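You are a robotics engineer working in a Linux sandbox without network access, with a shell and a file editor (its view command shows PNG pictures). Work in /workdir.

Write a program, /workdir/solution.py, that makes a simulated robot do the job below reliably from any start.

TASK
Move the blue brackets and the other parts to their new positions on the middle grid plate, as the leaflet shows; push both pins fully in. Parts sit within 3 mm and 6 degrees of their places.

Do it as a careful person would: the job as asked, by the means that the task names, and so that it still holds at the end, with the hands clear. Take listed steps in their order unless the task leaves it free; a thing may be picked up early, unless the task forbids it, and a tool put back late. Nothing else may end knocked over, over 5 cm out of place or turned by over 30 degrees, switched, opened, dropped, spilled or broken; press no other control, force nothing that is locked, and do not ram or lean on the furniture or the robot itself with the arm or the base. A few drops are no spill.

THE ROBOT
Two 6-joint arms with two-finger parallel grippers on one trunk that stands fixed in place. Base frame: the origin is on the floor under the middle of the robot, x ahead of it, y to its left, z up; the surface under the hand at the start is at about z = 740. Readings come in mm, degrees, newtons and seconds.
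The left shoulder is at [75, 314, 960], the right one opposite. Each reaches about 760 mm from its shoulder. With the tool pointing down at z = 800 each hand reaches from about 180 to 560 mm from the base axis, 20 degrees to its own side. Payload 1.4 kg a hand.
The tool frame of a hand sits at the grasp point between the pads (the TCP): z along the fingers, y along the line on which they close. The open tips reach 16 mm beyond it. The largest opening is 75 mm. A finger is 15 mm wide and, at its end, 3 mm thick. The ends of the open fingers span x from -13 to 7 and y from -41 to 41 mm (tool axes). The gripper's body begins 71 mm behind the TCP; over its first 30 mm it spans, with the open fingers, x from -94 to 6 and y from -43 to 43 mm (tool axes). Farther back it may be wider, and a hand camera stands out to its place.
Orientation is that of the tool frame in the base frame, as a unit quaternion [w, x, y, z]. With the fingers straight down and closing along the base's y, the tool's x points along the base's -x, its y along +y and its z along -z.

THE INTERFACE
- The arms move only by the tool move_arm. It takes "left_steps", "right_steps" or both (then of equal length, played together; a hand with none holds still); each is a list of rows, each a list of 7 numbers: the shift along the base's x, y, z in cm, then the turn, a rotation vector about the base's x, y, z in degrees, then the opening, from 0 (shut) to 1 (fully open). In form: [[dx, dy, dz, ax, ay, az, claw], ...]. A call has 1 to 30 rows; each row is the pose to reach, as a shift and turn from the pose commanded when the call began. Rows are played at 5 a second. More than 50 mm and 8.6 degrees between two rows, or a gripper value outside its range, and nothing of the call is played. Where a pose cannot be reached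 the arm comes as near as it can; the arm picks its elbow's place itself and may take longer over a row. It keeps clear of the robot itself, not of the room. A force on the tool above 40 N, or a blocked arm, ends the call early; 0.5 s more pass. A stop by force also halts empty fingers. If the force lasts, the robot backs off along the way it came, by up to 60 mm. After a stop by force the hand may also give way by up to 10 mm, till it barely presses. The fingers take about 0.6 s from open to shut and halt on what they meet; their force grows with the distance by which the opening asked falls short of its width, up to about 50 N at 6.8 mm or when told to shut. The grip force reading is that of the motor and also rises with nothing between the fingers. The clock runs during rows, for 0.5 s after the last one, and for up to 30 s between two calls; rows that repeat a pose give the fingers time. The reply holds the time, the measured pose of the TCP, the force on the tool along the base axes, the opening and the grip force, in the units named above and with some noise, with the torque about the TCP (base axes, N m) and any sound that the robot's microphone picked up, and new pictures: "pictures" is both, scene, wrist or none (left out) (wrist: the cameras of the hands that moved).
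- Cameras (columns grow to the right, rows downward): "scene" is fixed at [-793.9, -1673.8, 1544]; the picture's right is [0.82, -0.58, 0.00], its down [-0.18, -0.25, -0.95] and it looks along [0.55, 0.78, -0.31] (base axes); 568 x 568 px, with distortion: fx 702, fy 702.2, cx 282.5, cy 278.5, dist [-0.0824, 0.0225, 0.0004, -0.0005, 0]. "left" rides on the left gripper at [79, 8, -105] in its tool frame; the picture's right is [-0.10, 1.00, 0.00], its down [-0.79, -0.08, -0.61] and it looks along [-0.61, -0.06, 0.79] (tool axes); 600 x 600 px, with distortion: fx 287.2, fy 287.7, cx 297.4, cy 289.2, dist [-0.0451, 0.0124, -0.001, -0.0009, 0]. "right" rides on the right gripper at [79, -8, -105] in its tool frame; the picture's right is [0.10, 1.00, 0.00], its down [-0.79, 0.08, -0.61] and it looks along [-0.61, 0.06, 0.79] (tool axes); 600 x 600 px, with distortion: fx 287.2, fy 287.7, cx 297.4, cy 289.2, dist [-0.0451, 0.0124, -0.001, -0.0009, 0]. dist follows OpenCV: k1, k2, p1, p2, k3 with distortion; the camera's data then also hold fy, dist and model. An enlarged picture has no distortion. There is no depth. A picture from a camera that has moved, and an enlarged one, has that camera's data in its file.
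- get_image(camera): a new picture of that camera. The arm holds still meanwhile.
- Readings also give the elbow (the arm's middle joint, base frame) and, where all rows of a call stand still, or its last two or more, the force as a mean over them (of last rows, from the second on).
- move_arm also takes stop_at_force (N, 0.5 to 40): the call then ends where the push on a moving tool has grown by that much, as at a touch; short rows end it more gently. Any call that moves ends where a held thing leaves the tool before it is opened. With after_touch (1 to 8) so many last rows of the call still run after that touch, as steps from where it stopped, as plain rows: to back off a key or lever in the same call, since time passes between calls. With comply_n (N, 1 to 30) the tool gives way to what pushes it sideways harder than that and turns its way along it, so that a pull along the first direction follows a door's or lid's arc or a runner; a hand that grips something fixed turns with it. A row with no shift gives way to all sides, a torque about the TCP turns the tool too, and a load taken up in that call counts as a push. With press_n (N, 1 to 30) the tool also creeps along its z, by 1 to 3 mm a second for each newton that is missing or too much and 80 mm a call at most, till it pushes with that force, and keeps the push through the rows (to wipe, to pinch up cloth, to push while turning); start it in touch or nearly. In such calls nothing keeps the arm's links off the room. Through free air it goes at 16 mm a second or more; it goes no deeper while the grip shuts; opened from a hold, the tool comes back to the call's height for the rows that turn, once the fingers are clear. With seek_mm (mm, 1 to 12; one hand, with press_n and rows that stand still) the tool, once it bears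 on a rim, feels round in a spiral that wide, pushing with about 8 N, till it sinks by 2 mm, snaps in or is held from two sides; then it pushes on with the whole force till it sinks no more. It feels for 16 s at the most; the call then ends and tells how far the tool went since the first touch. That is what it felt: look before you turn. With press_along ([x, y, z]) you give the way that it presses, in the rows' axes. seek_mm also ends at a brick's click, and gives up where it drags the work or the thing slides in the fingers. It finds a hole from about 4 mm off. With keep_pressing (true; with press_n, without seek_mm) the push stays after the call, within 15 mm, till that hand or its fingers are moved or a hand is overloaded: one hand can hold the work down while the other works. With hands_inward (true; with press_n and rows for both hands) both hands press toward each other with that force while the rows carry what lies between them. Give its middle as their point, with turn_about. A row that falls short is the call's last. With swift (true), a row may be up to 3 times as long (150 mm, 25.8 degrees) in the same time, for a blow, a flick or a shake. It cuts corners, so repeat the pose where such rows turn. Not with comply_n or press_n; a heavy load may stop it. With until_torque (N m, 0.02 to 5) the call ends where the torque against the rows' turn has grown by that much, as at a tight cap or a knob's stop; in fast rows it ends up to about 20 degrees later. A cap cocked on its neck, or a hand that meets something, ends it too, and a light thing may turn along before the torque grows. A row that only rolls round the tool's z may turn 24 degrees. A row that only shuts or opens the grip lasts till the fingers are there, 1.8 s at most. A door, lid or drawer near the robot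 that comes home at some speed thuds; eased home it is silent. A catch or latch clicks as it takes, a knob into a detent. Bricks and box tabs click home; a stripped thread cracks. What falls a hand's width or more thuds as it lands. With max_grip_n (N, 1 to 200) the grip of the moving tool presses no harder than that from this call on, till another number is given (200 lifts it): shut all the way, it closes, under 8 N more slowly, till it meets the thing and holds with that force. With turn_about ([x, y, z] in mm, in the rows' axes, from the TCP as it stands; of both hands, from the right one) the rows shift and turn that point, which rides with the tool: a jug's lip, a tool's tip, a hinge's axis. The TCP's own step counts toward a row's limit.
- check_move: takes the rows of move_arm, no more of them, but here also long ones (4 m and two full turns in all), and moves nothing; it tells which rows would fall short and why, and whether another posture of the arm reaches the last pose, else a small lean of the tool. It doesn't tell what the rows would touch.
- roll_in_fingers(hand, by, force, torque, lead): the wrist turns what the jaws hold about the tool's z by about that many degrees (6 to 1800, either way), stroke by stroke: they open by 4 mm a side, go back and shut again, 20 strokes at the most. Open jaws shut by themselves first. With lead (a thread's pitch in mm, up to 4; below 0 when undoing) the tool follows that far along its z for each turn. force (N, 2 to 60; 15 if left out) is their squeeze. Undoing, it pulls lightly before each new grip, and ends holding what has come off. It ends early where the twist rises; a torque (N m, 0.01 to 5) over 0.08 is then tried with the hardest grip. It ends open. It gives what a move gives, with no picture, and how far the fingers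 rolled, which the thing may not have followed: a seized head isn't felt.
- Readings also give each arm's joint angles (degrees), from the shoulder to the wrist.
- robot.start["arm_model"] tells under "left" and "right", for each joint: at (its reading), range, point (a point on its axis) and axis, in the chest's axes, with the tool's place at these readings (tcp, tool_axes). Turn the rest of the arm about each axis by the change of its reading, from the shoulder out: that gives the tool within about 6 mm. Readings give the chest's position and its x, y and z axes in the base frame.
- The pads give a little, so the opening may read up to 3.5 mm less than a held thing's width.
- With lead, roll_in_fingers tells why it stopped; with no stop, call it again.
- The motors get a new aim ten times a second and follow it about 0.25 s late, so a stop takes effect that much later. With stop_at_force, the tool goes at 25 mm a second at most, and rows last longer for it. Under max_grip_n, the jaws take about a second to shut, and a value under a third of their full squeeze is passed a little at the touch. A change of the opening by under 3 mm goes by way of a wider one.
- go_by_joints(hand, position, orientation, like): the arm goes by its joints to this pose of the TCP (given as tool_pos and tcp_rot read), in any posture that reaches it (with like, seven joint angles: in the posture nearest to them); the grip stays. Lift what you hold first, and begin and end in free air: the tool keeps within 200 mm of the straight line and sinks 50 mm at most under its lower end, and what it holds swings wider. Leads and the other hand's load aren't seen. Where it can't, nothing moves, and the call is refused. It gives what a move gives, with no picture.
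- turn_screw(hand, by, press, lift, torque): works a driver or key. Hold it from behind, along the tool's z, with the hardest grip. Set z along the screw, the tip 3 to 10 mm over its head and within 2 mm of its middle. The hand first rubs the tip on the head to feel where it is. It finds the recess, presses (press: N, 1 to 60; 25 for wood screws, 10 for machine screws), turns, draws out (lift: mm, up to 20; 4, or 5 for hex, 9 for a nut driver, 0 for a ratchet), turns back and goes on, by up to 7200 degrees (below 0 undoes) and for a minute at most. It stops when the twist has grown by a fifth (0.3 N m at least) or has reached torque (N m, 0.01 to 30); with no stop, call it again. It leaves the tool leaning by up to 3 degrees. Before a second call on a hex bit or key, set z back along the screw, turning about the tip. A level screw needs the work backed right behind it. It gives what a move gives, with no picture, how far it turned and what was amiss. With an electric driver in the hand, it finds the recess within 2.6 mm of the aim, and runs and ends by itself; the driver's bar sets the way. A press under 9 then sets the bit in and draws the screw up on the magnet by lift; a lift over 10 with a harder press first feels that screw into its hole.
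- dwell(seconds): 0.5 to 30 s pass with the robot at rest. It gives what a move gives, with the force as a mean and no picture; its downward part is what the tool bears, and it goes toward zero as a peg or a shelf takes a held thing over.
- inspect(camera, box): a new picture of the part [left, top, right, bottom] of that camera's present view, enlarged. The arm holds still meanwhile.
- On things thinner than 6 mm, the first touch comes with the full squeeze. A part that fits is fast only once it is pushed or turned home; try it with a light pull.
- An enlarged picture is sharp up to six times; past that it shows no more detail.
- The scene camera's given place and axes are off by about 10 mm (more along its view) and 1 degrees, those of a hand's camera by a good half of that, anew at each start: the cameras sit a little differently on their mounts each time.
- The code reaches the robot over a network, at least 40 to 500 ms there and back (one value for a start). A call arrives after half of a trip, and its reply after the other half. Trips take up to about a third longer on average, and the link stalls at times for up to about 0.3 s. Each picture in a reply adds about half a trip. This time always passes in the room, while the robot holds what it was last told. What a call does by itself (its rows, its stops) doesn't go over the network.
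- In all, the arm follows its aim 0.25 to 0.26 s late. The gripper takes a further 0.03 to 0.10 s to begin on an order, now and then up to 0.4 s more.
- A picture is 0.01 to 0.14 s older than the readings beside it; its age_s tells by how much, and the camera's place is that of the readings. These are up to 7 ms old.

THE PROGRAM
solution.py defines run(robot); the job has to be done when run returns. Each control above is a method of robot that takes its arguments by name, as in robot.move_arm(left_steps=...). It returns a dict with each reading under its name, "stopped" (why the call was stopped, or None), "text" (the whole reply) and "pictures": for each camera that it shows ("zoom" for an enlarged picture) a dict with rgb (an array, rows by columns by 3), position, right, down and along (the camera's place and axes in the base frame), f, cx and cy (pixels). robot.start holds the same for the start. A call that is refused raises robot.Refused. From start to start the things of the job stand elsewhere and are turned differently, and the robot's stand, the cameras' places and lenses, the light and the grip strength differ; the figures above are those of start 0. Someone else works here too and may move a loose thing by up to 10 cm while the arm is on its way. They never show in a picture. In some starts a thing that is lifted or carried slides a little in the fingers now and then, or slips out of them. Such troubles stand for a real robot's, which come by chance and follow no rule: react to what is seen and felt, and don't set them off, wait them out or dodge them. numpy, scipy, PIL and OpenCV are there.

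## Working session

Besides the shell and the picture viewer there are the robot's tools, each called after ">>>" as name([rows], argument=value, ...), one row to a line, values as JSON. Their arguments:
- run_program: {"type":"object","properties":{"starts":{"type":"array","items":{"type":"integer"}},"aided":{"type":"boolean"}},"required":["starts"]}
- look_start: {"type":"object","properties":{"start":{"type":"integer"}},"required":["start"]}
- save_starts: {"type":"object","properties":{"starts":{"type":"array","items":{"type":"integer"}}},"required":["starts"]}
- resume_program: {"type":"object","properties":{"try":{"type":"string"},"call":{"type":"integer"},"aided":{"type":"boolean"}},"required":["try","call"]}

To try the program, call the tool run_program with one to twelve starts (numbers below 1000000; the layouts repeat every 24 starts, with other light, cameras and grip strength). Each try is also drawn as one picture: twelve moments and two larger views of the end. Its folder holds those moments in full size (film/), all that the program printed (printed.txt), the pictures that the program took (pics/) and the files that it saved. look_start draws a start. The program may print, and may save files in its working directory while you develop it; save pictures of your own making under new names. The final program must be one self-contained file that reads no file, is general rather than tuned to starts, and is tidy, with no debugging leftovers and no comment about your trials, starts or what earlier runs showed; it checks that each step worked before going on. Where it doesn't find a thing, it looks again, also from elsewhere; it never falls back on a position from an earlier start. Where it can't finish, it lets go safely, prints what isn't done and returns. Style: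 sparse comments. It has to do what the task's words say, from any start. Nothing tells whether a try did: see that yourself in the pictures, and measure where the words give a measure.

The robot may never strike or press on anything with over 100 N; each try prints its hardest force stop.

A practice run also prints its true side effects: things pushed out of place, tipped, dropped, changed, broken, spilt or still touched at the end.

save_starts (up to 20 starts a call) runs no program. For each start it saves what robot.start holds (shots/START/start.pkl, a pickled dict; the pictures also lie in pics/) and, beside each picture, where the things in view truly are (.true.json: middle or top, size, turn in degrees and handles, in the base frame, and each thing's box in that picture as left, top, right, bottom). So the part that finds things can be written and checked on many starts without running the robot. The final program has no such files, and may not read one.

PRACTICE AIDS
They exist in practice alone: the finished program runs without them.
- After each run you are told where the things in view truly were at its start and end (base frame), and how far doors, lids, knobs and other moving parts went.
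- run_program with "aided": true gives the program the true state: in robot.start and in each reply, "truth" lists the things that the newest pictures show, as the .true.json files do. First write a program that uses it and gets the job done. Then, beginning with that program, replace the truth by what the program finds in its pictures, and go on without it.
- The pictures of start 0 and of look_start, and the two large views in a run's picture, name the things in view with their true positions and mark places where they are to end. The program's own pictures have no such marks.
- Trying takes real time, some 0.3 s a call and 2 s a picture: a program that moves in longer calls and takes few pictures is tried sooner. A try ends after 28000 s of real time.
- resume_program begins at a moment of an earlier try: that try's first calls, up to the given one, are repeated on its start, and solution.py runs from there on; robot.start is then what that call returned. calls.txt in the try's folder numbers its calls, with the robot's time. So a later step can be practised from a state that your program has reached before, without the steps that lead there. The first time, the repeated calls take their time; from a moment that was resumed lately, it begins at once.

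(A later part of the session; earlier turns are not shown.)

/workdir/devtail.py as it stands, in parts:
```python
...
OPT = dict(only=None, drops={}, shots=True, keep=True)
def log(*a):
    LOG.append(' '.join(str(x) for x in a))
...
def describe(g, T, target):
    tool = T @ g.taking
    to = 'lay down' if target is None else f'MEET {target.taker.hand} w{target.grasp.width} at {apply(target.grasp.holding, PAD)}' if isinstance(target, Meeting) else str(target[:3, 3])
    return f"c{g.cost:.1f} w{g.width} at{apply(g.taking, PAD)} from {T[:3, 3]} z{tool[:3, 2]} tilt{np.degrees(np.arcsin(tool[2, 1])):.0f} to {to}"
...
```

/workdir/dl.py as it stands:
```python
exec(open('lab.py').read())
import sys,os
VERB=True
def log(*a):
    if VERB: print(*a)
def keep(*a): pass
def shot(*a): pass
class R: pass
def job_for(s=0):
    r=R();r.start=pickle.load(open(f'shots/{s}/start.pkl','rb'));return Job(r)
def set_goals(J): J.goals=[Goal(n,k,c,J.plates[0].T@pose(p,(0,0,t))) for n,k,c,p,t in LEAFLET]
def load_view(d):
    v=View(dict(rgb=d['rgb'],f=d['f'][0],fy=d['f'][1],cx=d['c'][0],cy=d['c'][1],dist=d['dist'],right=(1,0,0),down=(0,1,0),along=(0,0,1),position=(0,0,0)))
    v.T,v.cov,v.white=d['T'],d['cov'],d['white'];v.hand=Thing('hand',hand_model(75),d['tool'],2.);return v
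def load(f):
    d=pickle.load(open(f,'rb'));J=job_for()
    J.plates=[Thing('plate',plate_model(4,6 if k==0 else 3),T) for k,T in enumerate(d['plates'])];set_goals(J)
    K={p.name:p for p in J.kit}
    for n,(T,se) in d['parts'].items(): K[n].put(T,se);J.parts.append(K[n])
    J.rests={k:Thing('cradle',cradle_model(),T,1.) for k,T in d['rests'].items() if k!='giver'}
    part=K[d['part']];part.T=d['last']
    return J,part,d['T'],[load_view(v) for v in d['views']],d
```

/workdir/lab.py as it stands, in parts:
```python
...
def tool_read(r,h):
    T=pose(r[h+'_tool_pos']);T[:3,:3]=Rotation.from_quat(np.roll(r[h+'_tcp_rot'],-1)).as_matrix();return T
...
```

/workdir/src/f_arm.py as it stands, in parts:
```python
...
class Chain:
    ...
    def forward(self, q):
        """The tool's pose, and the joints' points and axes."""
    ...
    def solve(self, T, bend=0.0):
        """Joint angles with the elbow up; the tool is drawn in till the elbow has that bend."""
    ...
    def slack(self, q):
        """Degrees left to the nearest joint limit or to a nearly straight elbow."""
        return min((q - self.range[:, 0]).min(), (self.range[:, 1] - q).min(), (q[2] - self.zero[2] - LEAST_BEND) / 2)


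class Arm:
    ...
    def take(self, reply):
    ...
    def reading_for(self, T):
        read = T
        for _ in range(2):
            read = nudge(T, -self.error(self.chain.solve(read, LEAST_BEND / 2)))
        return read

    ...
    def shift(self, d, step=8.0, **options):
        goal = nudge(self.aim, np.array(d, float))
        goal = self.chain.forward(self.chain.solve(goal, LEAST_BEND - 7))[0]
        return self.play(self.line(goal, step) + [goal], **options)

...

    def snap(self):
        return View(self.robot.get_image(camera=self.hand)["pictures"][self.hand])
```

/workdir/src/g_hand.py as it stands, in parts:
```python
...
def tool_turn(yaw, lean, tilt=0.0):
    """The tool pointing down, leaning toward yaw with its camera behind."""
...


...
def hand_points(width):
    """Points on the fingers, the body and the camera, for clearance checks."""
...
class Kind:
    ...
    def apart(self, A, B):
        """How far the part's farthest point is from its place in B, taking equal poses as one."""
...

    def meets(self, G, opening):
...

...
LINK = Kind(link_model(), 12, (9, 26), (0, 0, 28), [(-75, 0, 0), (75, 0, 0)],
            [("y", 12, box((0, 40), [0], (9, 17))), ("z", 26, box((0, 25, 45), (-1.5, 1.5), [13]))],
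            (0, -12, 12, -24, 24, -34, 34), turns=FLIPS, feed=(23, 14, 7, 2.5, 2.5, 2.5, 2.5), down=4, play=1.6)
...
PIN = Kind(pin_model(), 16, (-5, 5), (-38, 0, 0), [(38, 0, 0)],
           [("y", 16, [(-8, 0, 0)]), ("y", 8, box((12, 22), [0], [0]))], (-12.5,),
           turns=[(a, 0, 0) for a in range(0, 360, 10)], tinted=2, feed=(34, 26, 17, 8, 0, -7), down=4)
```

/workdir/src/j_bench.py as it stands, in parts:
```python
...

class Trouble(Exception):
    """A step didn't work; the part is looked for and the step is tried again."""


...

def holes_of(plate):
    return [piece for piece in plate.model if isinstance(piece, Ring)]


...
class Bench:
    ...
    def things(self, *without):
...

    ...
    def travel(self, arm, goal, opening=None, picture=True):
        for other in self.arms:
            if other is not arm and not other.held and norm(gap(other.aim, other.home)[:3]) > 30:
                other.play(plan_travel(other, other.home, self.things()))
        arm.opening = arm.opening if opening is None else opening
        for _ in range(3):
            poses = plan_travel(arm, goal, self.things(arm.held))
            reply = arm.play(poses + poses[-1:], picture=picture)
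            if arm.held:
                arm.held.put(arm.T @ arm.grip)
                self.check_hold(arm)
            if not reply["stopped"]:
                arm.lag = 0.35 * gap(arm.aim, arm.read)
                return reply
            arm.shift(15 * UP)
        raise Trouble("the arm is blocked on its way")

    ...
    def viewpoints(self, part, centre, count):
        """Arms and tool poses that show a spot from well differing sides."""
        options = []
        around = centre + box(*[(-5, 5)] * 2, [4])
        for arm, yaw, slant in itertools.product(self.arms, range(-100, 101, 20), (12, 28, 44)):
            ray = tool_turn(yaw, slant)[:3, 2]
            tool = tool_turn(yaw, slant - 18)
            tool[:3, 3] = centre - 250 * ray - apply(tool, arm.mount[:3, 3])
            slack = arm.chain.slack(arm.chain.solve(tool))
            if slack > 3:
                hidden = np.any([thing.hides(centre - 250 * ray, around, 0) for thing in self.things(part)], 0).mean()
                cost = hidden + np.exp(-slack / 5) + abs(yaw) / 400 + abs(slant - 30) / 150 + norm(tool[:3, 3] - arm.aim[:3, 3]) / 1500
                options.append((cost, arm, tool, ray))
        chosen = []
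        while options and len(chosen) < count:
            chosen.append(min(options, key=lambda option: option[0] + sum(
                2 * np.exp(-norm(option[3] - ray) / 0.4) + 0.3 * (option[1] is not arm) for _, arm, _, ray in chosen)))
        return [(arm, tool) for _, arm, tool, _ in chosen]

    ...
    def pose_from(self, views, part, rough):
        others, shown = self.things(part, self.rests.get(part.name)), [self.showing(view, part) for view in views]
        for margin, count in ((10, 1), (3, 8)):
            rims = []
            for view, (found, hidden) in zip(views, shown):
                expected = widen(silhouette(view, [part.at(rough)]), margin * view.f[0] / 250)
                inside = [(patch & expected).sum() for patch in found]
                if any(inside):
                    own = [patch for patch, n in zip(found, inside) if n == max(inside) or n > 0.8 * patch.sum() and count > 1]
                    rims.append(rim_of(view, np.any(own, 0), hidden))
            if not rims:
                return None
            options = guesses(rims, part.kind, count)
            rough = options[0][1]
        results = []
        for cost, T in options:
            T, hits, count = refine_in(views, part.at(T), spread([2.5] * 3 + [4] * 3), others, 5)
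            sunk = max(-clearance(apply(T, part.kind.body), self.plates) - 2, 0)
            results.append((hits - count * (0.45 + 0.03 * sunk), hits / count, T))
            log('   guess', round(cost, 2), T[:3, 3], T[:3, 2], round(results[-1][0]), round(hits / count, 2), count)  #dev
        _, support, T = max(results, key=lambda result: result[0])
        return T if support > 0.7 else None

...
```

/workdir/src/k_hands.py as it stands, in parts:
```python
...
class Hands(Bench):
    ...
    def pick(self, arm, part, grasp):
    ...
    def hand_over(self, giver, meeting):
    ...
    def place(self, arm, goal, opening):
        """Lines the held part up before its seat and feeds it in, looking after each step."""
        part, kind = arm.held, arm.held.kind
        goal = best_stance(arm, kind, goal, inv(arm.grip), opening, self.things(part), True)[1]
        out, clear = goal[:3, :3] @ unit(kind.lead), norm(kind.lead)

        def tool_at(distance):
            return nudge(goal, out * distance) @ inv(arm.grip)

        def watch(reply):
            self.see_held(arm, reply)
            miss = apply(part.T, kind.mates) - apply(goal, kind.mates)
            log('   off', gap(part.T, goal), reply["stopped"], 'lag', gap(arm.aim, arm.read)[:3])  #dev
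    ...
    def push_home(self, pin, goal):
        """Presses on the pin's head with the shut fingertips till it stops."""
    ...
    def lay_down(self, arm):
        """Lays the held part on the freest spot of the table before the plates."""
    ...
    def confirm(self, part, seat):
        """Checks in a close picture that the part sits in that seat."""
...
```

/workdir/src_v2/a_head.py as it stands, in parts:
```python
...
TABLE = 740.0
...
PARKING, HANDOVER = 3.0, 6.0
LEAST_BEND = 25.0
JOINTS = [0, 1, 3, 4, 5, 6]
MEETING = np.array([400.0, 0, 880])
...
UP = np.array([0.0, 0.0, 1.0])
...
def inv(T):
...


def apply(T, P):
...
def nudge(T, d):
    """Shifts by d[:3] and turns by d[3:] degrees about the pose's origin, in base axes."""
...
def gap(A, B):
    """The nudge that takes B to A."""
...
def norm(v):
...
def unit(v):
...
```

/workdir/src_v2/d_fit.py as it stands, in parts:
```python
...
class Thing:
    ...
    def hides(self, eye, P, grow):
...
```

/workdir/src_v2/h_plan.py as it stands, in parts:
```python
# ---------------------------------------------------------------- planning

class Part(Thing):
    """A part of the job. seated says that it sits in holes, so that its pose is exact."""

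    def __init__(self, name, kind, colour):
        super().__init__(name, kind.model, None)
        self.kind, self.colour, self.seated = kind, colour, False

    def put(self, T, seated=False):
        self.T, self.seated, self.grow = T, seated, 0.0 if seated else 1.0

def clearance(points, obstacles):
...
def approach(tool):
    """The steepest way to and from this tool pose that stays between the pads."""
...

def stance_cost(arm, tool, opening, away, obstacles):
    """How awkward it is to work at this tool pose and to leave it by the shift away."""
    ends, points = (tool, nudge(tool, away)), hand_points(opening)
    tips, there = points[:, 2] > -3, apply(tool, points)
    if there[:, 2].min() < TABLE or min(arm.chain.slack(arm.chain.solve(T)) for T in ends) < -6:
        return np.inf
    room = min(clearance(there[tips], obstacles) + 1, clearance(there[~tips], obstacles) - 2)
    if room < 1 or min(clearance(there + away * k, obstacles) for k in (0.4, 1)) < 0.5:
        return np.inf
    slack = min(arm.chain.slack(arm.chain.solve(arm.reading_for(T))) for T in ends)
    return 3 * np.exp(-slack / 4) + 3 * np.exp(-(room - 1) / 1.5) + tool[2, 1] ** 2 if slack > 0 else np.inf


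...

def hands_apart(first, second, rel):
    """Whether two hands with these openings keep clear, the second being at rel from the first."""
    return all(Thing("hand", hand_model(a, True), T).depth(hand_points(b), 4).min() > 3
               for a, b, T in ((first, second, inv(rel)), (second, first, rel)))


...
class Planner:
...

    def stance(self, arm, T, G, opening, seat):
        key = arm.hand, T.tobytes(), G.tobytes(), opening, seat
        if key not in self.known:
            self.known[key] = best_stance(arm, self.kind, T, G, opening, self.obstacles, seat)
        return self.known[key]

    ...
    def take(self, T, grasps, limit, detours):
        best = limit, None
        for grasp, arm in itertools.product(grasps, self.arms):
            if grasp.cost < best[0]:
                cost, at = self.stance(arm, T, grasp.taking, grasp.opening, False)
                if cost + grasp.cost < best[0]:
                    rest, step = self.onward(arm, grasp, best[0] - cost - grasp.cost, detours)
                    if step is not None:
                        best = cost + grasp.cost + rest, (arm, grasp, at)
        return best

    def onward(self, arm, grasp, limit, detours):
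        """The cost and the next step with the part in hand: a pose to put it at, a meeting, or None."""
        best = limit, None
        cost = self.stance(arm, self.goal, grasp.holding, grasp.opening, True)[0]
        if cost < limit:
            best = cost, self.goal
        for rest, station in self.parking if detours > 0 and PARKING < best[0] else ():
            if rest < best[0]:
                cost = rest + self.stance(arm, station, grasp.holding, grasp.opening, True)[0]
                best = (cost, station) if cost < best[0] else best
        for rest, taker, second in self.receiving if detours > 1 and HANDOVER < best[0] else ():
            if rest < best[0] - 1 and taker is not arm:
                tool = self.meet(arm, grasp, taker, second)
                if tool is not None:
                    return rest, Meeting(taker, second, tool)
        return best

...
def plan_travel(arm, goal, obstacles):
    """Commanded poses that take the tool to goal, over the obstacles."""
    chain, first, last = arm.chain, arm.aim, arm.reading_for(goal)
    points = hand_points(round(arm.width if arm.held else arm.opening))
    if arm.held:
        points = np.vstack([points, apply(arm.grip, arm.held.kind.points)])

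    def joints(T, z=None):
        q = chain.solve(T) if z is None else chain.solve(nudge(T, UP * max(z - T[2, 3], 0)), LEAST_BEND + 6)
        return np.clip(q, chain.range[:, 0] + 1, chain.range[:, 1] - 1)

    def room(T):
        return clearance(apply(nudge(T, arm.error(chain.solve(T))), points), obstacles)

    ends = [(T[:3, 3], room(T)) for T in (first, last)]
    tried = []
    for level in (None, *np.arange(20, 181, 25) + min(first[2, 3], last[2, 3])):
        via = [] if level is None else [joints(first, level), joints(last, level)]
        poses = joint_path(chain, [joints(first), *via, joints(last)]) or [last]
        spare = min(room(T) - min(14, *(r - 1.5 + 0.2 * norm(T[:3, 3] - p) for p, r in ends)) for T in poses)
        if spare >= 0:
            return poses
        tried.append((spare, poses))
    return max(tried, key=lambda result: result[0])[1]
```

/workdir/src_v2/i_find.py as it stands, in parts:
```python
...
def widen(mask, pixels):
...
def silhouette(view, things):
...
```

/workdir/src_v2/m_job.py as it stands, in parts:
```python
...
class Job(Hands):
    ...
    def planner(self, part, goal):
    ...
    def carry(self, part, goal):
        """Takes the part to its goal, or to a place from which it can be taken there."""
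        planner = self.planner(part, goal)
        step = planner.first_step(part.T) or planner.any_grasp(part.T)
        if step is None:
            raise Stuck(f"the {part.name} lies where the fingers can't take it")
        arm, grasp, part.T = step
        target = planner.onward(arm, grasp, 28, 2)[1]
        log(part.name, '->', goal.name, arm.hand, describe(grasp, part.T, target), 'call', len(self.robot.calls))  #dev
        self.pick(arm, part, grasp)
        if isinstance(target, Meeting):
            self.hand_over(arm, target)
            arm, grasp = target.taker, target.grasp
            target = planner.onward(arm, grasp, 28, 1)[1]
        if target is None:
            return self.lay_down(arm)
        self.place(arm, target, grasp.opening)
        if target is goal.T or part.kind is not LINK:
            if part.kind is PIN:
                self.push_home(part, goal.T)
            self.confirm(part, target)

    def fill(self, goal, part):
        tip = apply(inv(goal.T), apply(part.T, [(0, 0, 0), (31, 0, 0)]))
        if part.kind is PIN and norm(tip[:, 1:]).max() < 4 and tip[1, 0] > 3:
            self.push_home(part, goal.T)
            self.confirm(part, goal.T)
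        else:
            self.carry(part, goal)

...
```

```bash
cd /workdir && cat > v8.py <<'E'
exec(open('dl.py').read())
run,s,h,a,b=sys.argv[1],int(sys.argv[2]),sys.argv[3],int(sys.argv[4]),int(sys.argv[5])
C=pickle.load(open(f'runs/{run}/calls.pkl','rb'));J=job_for(s);arm=J.arms[h=='right'];print(arm.chain.range.T, arm.chain.zero)
np.set_printoptions(precision=0)
for k in range(a-1,b):
    name,kw,r,_=C[k];rows=kw.get(h+'_steps')
    if not rows: continue
    T=tool_read(r,h)
    print(k+1,len(rows),np.array(rows[-1])*(10,10,10,1,1,1,75),'->',T[:3,3],np.array(r[h+'_joint angles'])[JOINTS],arm.chain.solve(T),np.array(r[h+'_contact_force']))
    if str(k+1) in sys.argv[6:]:
        T0=tool_read([c for c in C[:k] if h+'_tool_pos' in c[2]][-1][2],h)
        for row in rows: P=nudge(T0,np.array(row[:6])*(10,10,10,1,1,1));print('     ',P[:3,3],arm.chain.solve(P))
E
python3 v8.py 016_start16 16 right 126 138 134; python3 v8.py 016_start16 16 right 172 200 | tail -n +3
```

```text
[[-148.  -88.    2.  -88.    2. -118.]
 [ 173.  118.  175.   88.  178.  118.]] [  0.02   0.01  13.77 -13.78  90.    -0.01]
128 26 [ 204.  490. -149.   28.   15.  -57.   75.] -> [480.  81. 808.] [30. 66. 52. 48. 63. 90.] [31. 66. 52. 47. 63. 90.] [-3. -2.  1.]
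129 4 [  0.   9. -15.   1.  -0.   0.  75.] -> [480.  90. 793.] [31. 69. 51. 45. 62. 91.] [31. 69. 51. 45. 62. 91.] [-3. -2.  1.]
130 4 [  2.   2. -10.  -0.   0.  -0.  75.] -> [482.  92. 783.] [31. 71. 50. 45. 62. 91.] [31. 71. 50. 45. 62. 91.] [-4. -3.  1.]
131 5 [0. 0. 0. 0. 0. 0. 0.] -> [482.  94. 786.] [31. 71. 50. 44. 61. 92.] [31. 70. 50. 44. 61. 92.] [-4. -3.  3.]
132 7 [ 0. -0. 22.  0. -0. -0.  0.] -> [481.  92. 800.] [31. 69. 49. 47. 62. 92.] [31. 69. 49. 47. 62. 91.] [ 0.  0. -2.]
133 30 [ -46. -168.  -45.   14.  -39.  130.    0.] -> [411. -46. 787.] [ 30.  68.  45.  80.  63. -54.] [ 30.  68.  46.  80.  63. -54.] [-2.  7. 28.]
134 22 [ 79.  17. -32.  14. -11.  59.   0.] -> [411. -76. 786.] [  29.   66.   50.   91.   69. -118.] [  29.   67.   50.   91.   69. -118.] [ 4.  1. 11.]
      [412. -50. 786.] [ 30.  71.  41.  85.  64. -61.]
      [414. -54. 785.] [ 30.  74.  36.  89.  65. -68.]
      [415. -57. 784.] [ 30.  77.  30.  94.  66. -74.]
      [417. -60. 783.] [ 31.  81.  22. 100.  67. -80.]
      [418. -62. 783.] [ 31.  85.  14. 106.  68. -86.]
      [418. -63. 782.] [ 31.  85.  14. 108.  69. -91.]
      [419. -65. 781.] [ 31.  86.  14. 109.  70. -95.]
      [419. -66. 781.] [ 31.  86.  14. 110.  70. -99.]
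      [419. -66. 780.] [  31.   86.   14.  111.   71. -103.]
      [420. -67. 780.] [  31.   86.   14.  112.   72. -106.]
      [420. -67. 779.] [  32.   86.   14.  112.   73. -109.]
      [419. -67. 779.] [  32.   86.   14.  113.   73. -111.]
      [419. -67. 779.] [  32.   86.   14.  113.   74. -113.]
      [419. -67. 779.] [  32.   86.   14.  114.   74. -114.]
      [419. -67. 779.] [  32.   86.   14.  114.   74. -115.]
      [419. -67. 779.] [  32.   86.   14.  114.   74. -115.]
      [427. -63. 776.] [  32.   86.   14.  113.   74. -115.]
      [447. -52. 769.] [  32.   86.   14.  109.   74. -115.]
      [469. -40. 762.] [  32.   86.   14.  104.   75. -115.]
      [484. -31. 757.] [  32.   86.   14.  101.   75. -115.]
      [489. -29. 755.] [  32.   86.   14.   99.   75. -115.]
      [489. -29. 755.] [  32.   86.   14.   99.   75. -115.]
135 3 [ 0. -0. 15.  0. -0. -0.  0.] -> [411. -76. 786.] [  29.   66.   50.   91.   69. -118.] [  29.   67.   50.   91.   69. -118.] [ 2.  2. 10.]
136 7 [104.  17. -59.  -1. -20.   2.   0.] -> [411. -76. 786.] [  29.   66.   50.   91.   69. -118.] [  29.   67.   50.   91.   69. -118.] [ 4.  1. 11.]
137 24 [-52. -40.  14.   9.  24.  39.   0.] -> [411. -76. 786.] [  29.   66.   50.   91.   69. -118.] [  29.   67.   50.   91.   69. -118.] [ 3.  2. 10.]
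138 24 [-52. -40.  14.   9.  24.  39.   0.] -> [411. -76. 786.] [  29.   66.   50.   91.   69. -118.] [  29.   67.   50.   91.   69. -118.] [ 3.  2. 10.]
172 8 [ 0. -0. 26.  0. -0. -0.  0.] -> [411. -76. 786.] [  29.   66.   50.   91.   69. -118.] [  29.   66.   50.   91.   69. -118.] [ 1.  1. 10.]
173 29 [ -77. -112.   15.  -25.  -21. -100.    0.] -> [411. -76. 786.] [  29.   66.   50.   91.   69. -118.] [  29.   66.   50.   91.   69. -118.] [ 0.  0. 10.]
174 30 [-52. -72.  -5. -16. -10. -65.   0.] -> [411. -76. 786.] [  29.   66.   50.   91.   69. -118.] [  29.   66.   50.   91.   69. -118.] [0. 0. 9.]
175 3 [ 0.  0.  0.  0.  0.  0. 75.] -> [410. -77. 786.] [  29.   66.   50.   91.   69. -118.] [  29.   66.   50.   92.   69. -118.] [ 1.  0. 10.]
176 7 [ 6.  4. 29.  0. -0. -0. 75.] -> [410. -77. 786.] [  29.   66.   50.   91.   69. -118.] [  29.   66.   50.   92.   69. -118.] [ 1.  0. 10.]
177 11 [ 8.  5. 58.  0. -0. -0. 75.] -> [410. -77. 786.] [  29.   66.   50.   91.   69. -118.] [  29.   66.   50.   92.   69. -118.] [ 1.  1. 11.]
178 30 [ -43.   14.  151.  -33.  -17. -131.   75.] -> [410. -77. 786.] [  29.   66.   50.   91.   69. -118.] [  29.   66.   50.   92.   69. -118.] [ 1.  0. 10.]
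180 14 [-11. -54. 142.   2. -18. -43.  75.] -> [410. -77. 786.] [  29.   66.   50.   91.   69. -118.] [  29.   66.   50.   92.   69. -118.] [-0. -0. 10.]
181 30 [  12.   21.  199.  -28.  -20. -129.   75.] -> [410. -77. 786.] [  29.   66.   50.   91.   69. -118.] [  29.   66.   50.   92.   69. -118.] [-1. -0. 10.]
183 30 [  15. -212.  204.  -28.  -18. -132.   75.] -> [410. -77. 786.] [  29.   66.   50.   91.   69. -118.] [  29.   66.   50.   92.   69. -118.] [ 1.  1. 10.]
185 30 [-124. -325.  170.  -46.  -10. -129.   75.] -> [410. -77. 786.] [  29.   66.   50.   91.   69. -118.] [  29.   66.   50.   92.   69. -118.] [ 1.  1. 10.]
187 30 [-125. -325.  170.  -46.  -10. -129.   75.] -> [410. -77. 786.] [  29.   66.   50.   91.   69. -118.] [  29.   66.   50.   92.   69. -118.] [ 0. -0. 10.]
190 30 [ -73.   31.  113.  -33.  -17. -131.   75.] -> [410. -77. 786.] [  29.   66.   50.   91.   69. -118.] [  29.   66.   50.   92.   69. -118.] [-1. -0. 10.]
193 14 [-42. -37. 101.   2. -18. -43.  75.] -> [410. -77. 786.] [  29.   66.   50.   91.   69. -118.] [  29.   66.   50.   92.   69. -118.] [ 1. -0. 10.]
195 30 [ -86.   39.   89.  -43.  -32. -122.   75.] -> [410. -77. 786.] [  29.   66.   50.   91.   69. -118.] [  29.   66.   50.   92.   69. -118.] [-0.  0. 10.]
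198 17 [-46.  35.  12. -15. -32. -28.  43.] -> [416. -73. 782.] [  29.   66.   50.   89.   69. -118.] [  29.   66.   50.   89.   69. -118.] [ 1. -0.  7.]
199 12 [-58.  28.  -1. -17. -28. -29.  43.] -> [361. -52. 776.] [ 45.  46.  88.  51.  89. -66.] [ 45.  46.  88.  51.  89. -66.] [ 0. -1. -1.]
200 3 [ 5.  5. -7.  1. -4.  1. 43.] -> [363. -52. 772.] [ 46.  45.  91.  47.  92. -66.] [ 46.  45.  91.  47.  92. -66.] [2. 1. 3.]
```

```bash
cd /workdir && python3 - <<'E'
p='/workdir/src/h_plan.py';s=open(p).read()
a=s.index('def stance_cost');b=s.index('def hands_apart')
s=s[:a]+'''def stance_cost(arm, tool, opening, away, obstacles, ease):
    """How awkward it is to work at this tool pose and to leave it by the shift away; ease narrows the margins."""
    ends, points = (tool, nudge(tool, away)), hand_points(opening)
    tips, there = points[:, 2] > -3, apply(tool, points)
    if there[:, 2].min() < TABLE - ease or min(arm.chain.slack(arm.chain.solve(T)) for T in ends) < -8:
        return np.inf
    room = ease + min(clearance(there[tips], obstacles) + 1, clearance(there[~tips], obstacles) - 2)
    if room < 1 or ease + min(clearance(there + away * k, obstacles) for k in (0.4, 1)) < 0.5:
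        return np.inf
    slack = ease + min(arm.chain.slack(arm.chain.solve(arm.reading_for(T))) for T in ends)
    return 3 * np.exp(-slack / 4) + 3 * np.exp(-(room - 1) / 1.5) + tool[2, 1] ** 2 if slack > 0 else np.inf


def best_stance(arm, kind, T, G, opening, obstacles, seat, ease):
    """The cheapest of the part's equal poses for this grasp, with its cost; seat if it is put there."""
    options = [(option, tool) for option in (T @ turn for turn in kind.turns) for tool in [option @ G] if tool[2, 2] < -0.2]
    options.sort(key=lambda pair: pair[1][2, 1] ** 2 - min(arm.chain.slack(arm.chain.solve(pair[1])), 25) / 50)
    best = np.inf, None
    for option, tool in options[:4]:
        away = T[:3, :3] @ (kind.lead + 10 * unit(kind.lead)) if seat else 24 * approach(tool)
        cost = stance_cost(arm, tool, opening, away, obstacles, ease)
        if cost < best[0] and (seat or not kind.meets(inv(option) @ nudge(tool, away / 2), opening)):
            best = cost, option
    return best


'''+s[b:]
s=s.replace('''    def stance(self, arm, T, G, opening, seat):
        key = arm.hand, T.tobytes(), G.tobytes(), opening, seat
        if key not in self.known:
            self.known[key] = best_stance(arm, self.kind, T, G, opening, self.obstacles, seat)''','''    def stance(self, arm, T, G, opening, seat, ease=0.0):
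        key = arm.hand, T.tobytes(), G.tobytes(), opening, seat, ease
        if key not in self.known:
            self.known[key] = best_stance(arm, self.kind, T, G, opening, self.obstacles, seat, ease)''')
a=s.index('    def onward');b=s.index('        for rest, taker, second in')
s=s[:a]+'''    def onward(self, arm, grasp, limit, detours, ease=0.0):
        """The cost and the next step with the part in hand: a pose to put it at, a meeting, or None."""
        best = limit, None
        for rest, place in itertools.chain([(0, self.goal)], self.parking if detours > 0 else ()):
            if rest < best[0]:
                cost, at = self.stance(arm, place, grasp.holding, grasp.opening, True, ease)
                best = (rest + cost, at) if rest + cost < best[0] else best
'''+s[b:]
s=s.replace('''        for rest, place in itertools.chain([(0, self.goal)], self.parking if detours > 0 else ()):
            if rest < best[0]:
                cost, at = self.stance(arm, place, grasp.holding, grasp.opening, True, ease)
                best = (rest + cost, at) if rest + cost < best[0] else best
''','''        cost, at = self.stance(arm, self.goal, grasp.holding, grasp.opening, True, ease)
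        best = (cost, at) if cost < limit else (limit, None)
        for rest, station in self.parking if detours > 0 and PARKING < best[0] else ():
            if rest < best[0]:
                cost, at = self.stance(arm, station, grasp.holding, grasp.opening, True, ease)
                best = (rest + cost, at) if rest + cost < best[0] else best
''').replace('''        best = limit, None
        cost, at = self.stance(arm, self.goal''','''        cost, at = self.stance(arm, self.goal''')
s=s.replace('''    """Commanded poses that take the tool to goal, over the obstacles."""
    chain, first, last = arm.chain, arm.aim, arm.reading_for(goal)
''','''    """Commanded poses that take the tool to goal, over the obstacles."""
    chain, first, last = arm.chain, arm.aim, arm.reading_for(goal)
    if chain.slack(chain.solve(last)) < -6:
        raise Trouble(f"the {arm.hand} hand can't reach there")
''')
s=s.replace('''    return max(tried, key=lambda result: result[0])[1]''','''    spare, poses = max(tried, key=lambda result: result[0])
    if spare < -12:
        raise Trouble(f"there is no free way for the {arm.hand} hand")
    return poses''')
s=s.replace('''# ---------------------------------------------------------------- planning

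''','''# ---------------------------------------------------------------- planning

class Trouble(Exception):
    """A step didn't work; the part is looked for and the step is tried again."""


class Stuck(Exception):
    """The job cannot go on."""


''')
open(p,'w').write(s)

p='/workdir/src/f_arm.py';s=open(p).read()
s=s.replace('''        """Degrees left to the nearest joint limit or to a nearly straight elbow."""
        return min((q - self.range[:, 0]).min(), (self.range[:, 1] - q).min(), (q[2] - self.zero[2] - LEAST_BEND) / 2)''','''        """Degrees to spare before a joint nears its limit or the elbow is nearly straight."""
        return min((q - self.range[:, 0]).min() - 4, (self.range[:, 1] - q).min() - 4, (q[2] - self.zero[2] - LEAST_BEND) / 2)

    def within(self, q, margin):
        return np.clip(q, self.range[:, 0] + margin, self.range[:, 1] - margin)''')
s=s.replace('''        goal = self.chain.forward(self.chain.solve(goal, LEAST_BEND - 7))[0]''','''        goal = self.chain.forward(self.chain.within(self.chain.solve(goal, LEAST_BEND - 7), 1))[0]''')
s=s.replace('''    def snap(self):''','''    def unbend(self):
        """Goes by the joints to a higher pose well within their limits."""
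        q = self.chain.within(self.chain.solve(nudge(self.read, 70 * UP), LEAST_BEND + 10), 12)
        T = self.chain.forward(q)[0]
        turn = np.roll(Rotation.from_matrix(T[:3, :3]).as_quat(), 1)
        self.take(self.robot.go_by_joints(hand=self.hand, position=T[:3, 3].tolist(), orientation=turn.tolist(),
                                          like=np.insert(q, 2, 0).tolist()))
        self.aim = T

    def snap(self):''')
open(p,'w').write(s)
p='/workdir/src/h_plan.py';s=open(p).read()
s=s.replace('''        return np.clip(q, chain.range[:, 0] + 1, chain.range[:, 1] - 1)''','''        return chain.within(q, 1 if z is None else 5)''')
open(p,'w').write(s)

p='/workdir/src/j_bench.py';s=open(p).read()
a=s.index('class Trouble');b=s.index('def holes_of')
s=s[:a]+s[b:]
s=s.replace('''            if not reply["stopped"]:
                arm.lag = 0.35 * gap(arm.aim, arm.read)
                return reply
            arm.shift(15 * UP)''','''            if reply["stopped"]:
                arm.shift(15 * UP)
            elif norm(gap(poses[-1], arm.read)[:3]) > 25:
                arm.unbend()
            else:
                arm.lag = 0.35 * gap(arm.aim, arm.read)
                return reply''')
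a=s.index('        for arm, yaw, slant in itertools.product(self.arms, range(-100');b=s.index('        chosen = []')
s=s[:a]+'''        for arm, yaw, (slant, distance) in itertools.product(self.arms, range(-100, 101, 20), SIGHTLINES):
            ray = tool_turn(yaw, slant)[:3, 2]
            eye, tool = centre - distance * ray, tool_turn(yaw, slant - 18)
            tool[:3, 3] = eye - apply(tool, arm.mount[:3, 3])
            slack = arm.chain.slack(arm.chain.solve(tool))
            if slack > 2:
                hidden = np.any([thing.hides(eye, around, 0) for thing in self.things(part)], 0).mean()
                cost = (hidden + np.exp(-slack / 5) + abs(yaw) / 400 + abs(slant - 30) / 150 + distance / 250
                        + norm(tool[:3, 3] - arm.aim[:3, 3]) / 1500)
                options.append((cost, arm, tool, ray))
'''+s[b:]
s=s.replace('''def holes_of''','''SIGHTLINES = (12, 250), (28, 250), (44, 250), (44, 340), (57, 300), (57, 400)


def holes_of''',1)
s=s.replace("expected = widen(silhouette(view, [part.at(rough)]), margin * view.f[0] / 250)","expected = widen(silhouette(view, [part.at(rough)]), margin * view.f[0] / norm(rough[:3, 3] - view.eye))")
open(p,'w').write(s)

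p='/workdir/src/k_hands.py';s=open(p).read()
s=s.replace('''        goal = best_stance(arm, kind, goal, inv(arm.grip), opening, self.things(part), True)[1]
''','')
open(p,'w').write(s)

p='/workdir/src/m_job.py';s=open(p).read()
a=s.index('        target = planner.onward(arm, grasp, 28, 2)[1]');b=s.index('    def fill(self')
s=s[:a]+'''        log(part.name, '->', goal.name, arm.hand, describe(grasp, part.T, planner.onward(arm, grasp, 28, 2)[1]), 'call', len(self.robot.calls))  #dev
        self.pick(arm, part, grasp)
        target = planner.onward(arm, grasp._replace(holding=inv(arm.grip)), 28, 2, EASE)[1]
        if isinstance(target, Meeting):
            log('   now', describe(grasp, part.T, target))  #dev
            self.hand_over(arm, target)
            arm, grasp = target.taker, target.grasp
            target = planner.onward(arm, grasp._replace(holding=inv(arm.grip)), 28, 1, EASE)[1]
        if target is None:
            log('   laying down')  #dev
            return self.lay_down(arm)
        self.place(arm, target, grasp.opening)
        if part.kind is PIN:
            self.push_home(part, goal.T)
        if part.kind is not LINK or LINK.apart(target, goal.T) < 1:
            self.confirm(part, target)

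'''+s[b:]
open(p,'w').write(s)
p='/workdir/src/a_head.py';s=open(p).read()
s=s.replace("LEAST_BEND = 25.0","LEAST_BEND = 25.0\nEASE = 3.0")
open(p,'w').write(s)
E
sed -n '/def onward/,/return best/p' src/h_plan.py; sed -n '/def settle_in/,/def find_seated/p' src/j_bench.py
cat > opt.py <<'E'
OPT.update(only=['yellow riser', 'red riser'], drops={'yellow riser': 2, 'red riser': 2})
E
python3 build.py opt.py
```

```text
    def onward(self, arm, grasp, limit, detours, ease=0.0):
        """The cost and the next step with the part in hand: a pose to put it at, a meeting, or None."""
        cost, at = self.stance(arm, self.goal, grasp.holding, grasp.opening, True, ease)
        best = (cost, at) if cost < limit else (limit, None)
        for rest, station in self.parking if detours > 0 and PARKING < best[0] else ():
            if rest < best[0]:
                cost, at = self.stance(arm, station, grasp.holding, grasp.opening, True, ease)
                best = (rest + cost, at) if rest + cost < best[0] else best
        for rest, taker, second in self.receiving if detours > 1 and HANDOVER < best[0] else ():
            if rest < best[0] - 1 and taker is not arm:
                tool = self.meet(arm, grasp, taker, second)
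                if tool is not None:
                    return rest, Meeting(taker, second, tool)
        return best
    def settle_in(self, part, T):
        """Notes where a part is, with what it must be resting on."""
        seat = min(self.seats(part.kind), key=lambda seat: norm(seat[:3, 3] - T[:3, 3]))
        near = part.kind.apart(T, seat) < (1.5 if part.kind in (LINK, PIN) else 2.5)
        part.put(seat if near else T, near)
        self.lose(part)
        self.parts.append(part)
        self.rests.pop(part.name, None)
        if part.kind is PIN and 0.2 < T[2, 0] < 0.4 and T[2, 3] < TABLE + 28:
            yaw = np.degrees(np.arctan2(T[1, 0], T[0, 0]))
            self.rests[part.name] = Thing("cradle", cradle_model(), pose((*T[:2, 3], TABLE), (0, 0, yaw)), 1.0)

    def find_seated(self, part, views):
1756 lines
```

```bash
cd /workdir; ls; ls src; wc -l src/*.py; cat opt.py; cat build.py; cat devtail.py
```

```text
build.py
devlib.py
devtail.py
dims.py
dl.py
exp1.py
exp2.py
fing.py
fix.pkl
kin.py
lab.py
lag.py
lag_13_left.npy
lag_13_right.npy
lag_14_left.npy
lag_14_right.npy
lg.sh
loc.pkl
mont.py
o.png
o1.txt
o2.png
o2.txt
opt.py
pics
runs
shots
solution.py
src
src_v1
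src_v2
start0
t1.py
t10.py
t11.py
t12.py
t13.py
t14.py
t15.py
t16.py
t17.py
t18.py
t19.py
t2.py
t20.py
t21.py
t3.py
t4.py
t5.py
t6.py
t7.py
t8.py
t9.py
v1.py
v2.py
v3.py
v4.py
v5.py
v6.py
v7.py
v8.py
views.pkl
vis0.py
a_head.py
b_shapes.py
c_view.py
d_fit.py
e_models.py
f_arm.py
g_hand.py
h_plan.py
i_find.py
j_bench.py
k_hands.py
m_job.py
   76 src/a_head.py
  117 src/b_shapes.py
   61 src/c_view.py
  140 src/d_fit.py
   54 src/e_models.py
  173 src/f_arm.py
  134 src/g_hand.py
  204 src/h_plan.py
  126 src/i_find.py
  288 src/j_bench.py
  177 src/k_hands.py
  131 src/m_job.py
 1681 total
OPT.update(only=['yellow riser', 'red riser'], drops={'yellow riser': 2, 'red riser': 2})
import glob,sys,re
src=''.join(open(f).read() for f in sorted(glob.glob('/workdir/src/[a-z]_*.py')))
if len(sys.argv)>1:
    out=src+open('/workdir/devtail.py').read()+open(sys.argv[1]).read()
else:
    out=''.join(l for l in src.splitlines(True) if not l.rstrip().endswith('#dev')).rstrip()+'\n'
open('/workdir/solution.py','w').write(out)
compile(out,'solution.py','exec');print(len(out.splitlines()),'lines')
import pickle, time, traceback
np.set_printoptions(precision=1, suppress=True, linewidth=170)
LOG = []
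SHOTS = []
KEPT = []
OPT = dict(only=None, drops={}, shots=True, keep=True)
def log(*a):
    LOG.append(' '.join(str(x) for x in a))
def dump_view(v):
    return dict(rgb=v.rgb.astype(np.uint8), f=v.f, c=v.c, dist=v.dist, T=v.T, cov=v.cov, white=v.white, tool=v.hand.T, hand=v.hand.model[0].points[:, 1].max())
def keep(tag, job, part, T, views):
    if OPT['keep'] and views:
        truth = job.robot.truth
        pickle.dump(dict(tag=tag, part=part.name, T=T, last=part.T, views=[dump_view(v) for v in views], plates=[p.T for p in job.plates], truth=truth,
                         parts={p.name: (p.T, p.seated) for p in job.parts}, rests={k: r.T for k, r in job.rests.items()}), open(f'k{len(KEPT):03d}_{tag}.pkl', 'wb'))
        LOG.append(f'   [kept {len(KEPT)} {tag}]'); KEPT.append(1)
def shot(job, view):
    if not OPT['shots']: return
    im = (255 * (view.rgb / 255) ** .7).astype(np.uint8)
    im = cv2.resize(im, None, fx=1.5, fy=1.5, interpolation=cv2.INTER_CUBIC)
    o = Outline(view, job.plates + job.parts, [view.hand] + [r for k, r in job.rests.items() if k == 'giver'], np.zeros(3), 5)
    if len(o.uv):
        off, w = o.measure(view, 2.5)
        for p, f, ww in zip(o.uv, off, w):
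            q = (p + .5) * 1.5 - .5
            cv2.circle(im, (int(q[0] * 16), int(q[1] * 16)), 10, (0, 255, 0) if ww > 0 and abs(f) < .8 else (255, 0, 255), -1, cv2.LINE_AA, 4)
    im = np.ascontiguousarray(im[::-1, ::-1, ::-1])
    SHOTS.append(1)
    cv2.putText(im, str(len(SHOTS)), (160, 230), 0, 1, (255, 255, 255), 2)
    cv2.imwrite(f's{len(SHOTS):03d}.jpg', im, [1, 88])
    LOG[-1] += f' [shot {len(SHOTS)}]'
def describe(g, T, target):
    tool = T @ g.taking
    to = 'lay down' if target is None else f'MEET {target.taker.hand} w{target.grasp.width} at {apply(target.grasp.holding, PAD)}' if isinstance(target, Meeting) else str(target[:3, 3])
    return f"c{g.cost:.1f} w{g.width} at{apply(g.taking, PAD)} from {T[:3, 3]} z{tool[:3, 2]} tilt{np.degrees(np.arcsin(tool[2, 1])):.0f} to {to}"
def skip(job, goal):
    job.robot.job, job.robot.goal = job, goal
    return OPT['only'] is not None and goal.name not in OPT['only']
class Spy:
    """Logs calls; with OPT['drops'] it lets go of a carried part on purpose, to test the recovery."""
    def __init__(s, robot):
        s.robot, s.start, s.Refused, s.calls, s.truth, s.job, s.goal = robot, robot.start, robot.Refused, [], None, None, None
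        s.rng = np.random.default_rng(int(abs(robot.start['left_tool_pos'][0]) * 10 + abs(robot.start['right_tool_pos'][1]) * 1000) + OPT.get('seed', 0))
    def __getattr__(s, name):
        def call(**kw):
            if name == 'move_arm' and s.job and OPT['drops'].get(s.goal.name, 0) > 0:
                for arm in s.job.arms:
                    rows = kw.get(arm.hand + '_steps')
                    if rows and arm.held and len(rows) > 5 and rows[0][6] == 0 and (norm(np.array(rows[-1][:3])) > 5 or s.rng.random() < .25):
                        OPT['drops'][s.goal.name] -= 1
                        k = int(s.rng.integers(2, min(len(rows), 15)))
                        rows = [list(r) for r in rows[:k]] + [list(rows[k - 1]) for _ in range(7)]
                        for r in rows[k - 1:k + 2]: r[6] = min((arm.width + 9) / 75, 1)
                        r = s.robot.move_arm(**{arm.hand + '_steps': rows}, pictures='none')
                        r = dict(r, stopped='test drop'); s.calls.append((name, kw, r, []))
                        LOG.append(f'   !! call {len(s.calls)} TEST DROP at {r[arm.hand + "_tool_pos"]} w {r[arm.hand + "_gripper_width"]}')
                        return r
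            r = getattr(s.robot, name)(**kw)
            if r.get('truth'): s.truth = r['truth']
            s.calls.append((name, kw, {k: v for k, v in r.items() if k != 'pictures'}, list(r.get('pictures', {}))))
            if r.get('stopped') or 'heard' in r['text'] or 'sound' in r['text'] or 'out of reach' in r['text']:
                LOG.append(f'   !! call {len(s.calls)} ' + str(r.get('stopped'))[:150] + ' | ' + ' '.join(l for l in r['text'].split('\n') if 'heard' in l or 'sound' in l or 'out of reach' in l)[:200])
            return r
        return call
plain_run = run
def run(robot):
    spy = Spy(robot)
    try:
        plain_run(spy)
    except Exception:
        traceback.print_exc(); LOG.append(traceback.format_exc())
    finally:
        open('log.txt', 'w').write('\n'.join(LOG) + '\n')
        pickle.dump(spy.calls, open('calls.pkl', 'wb'))
```

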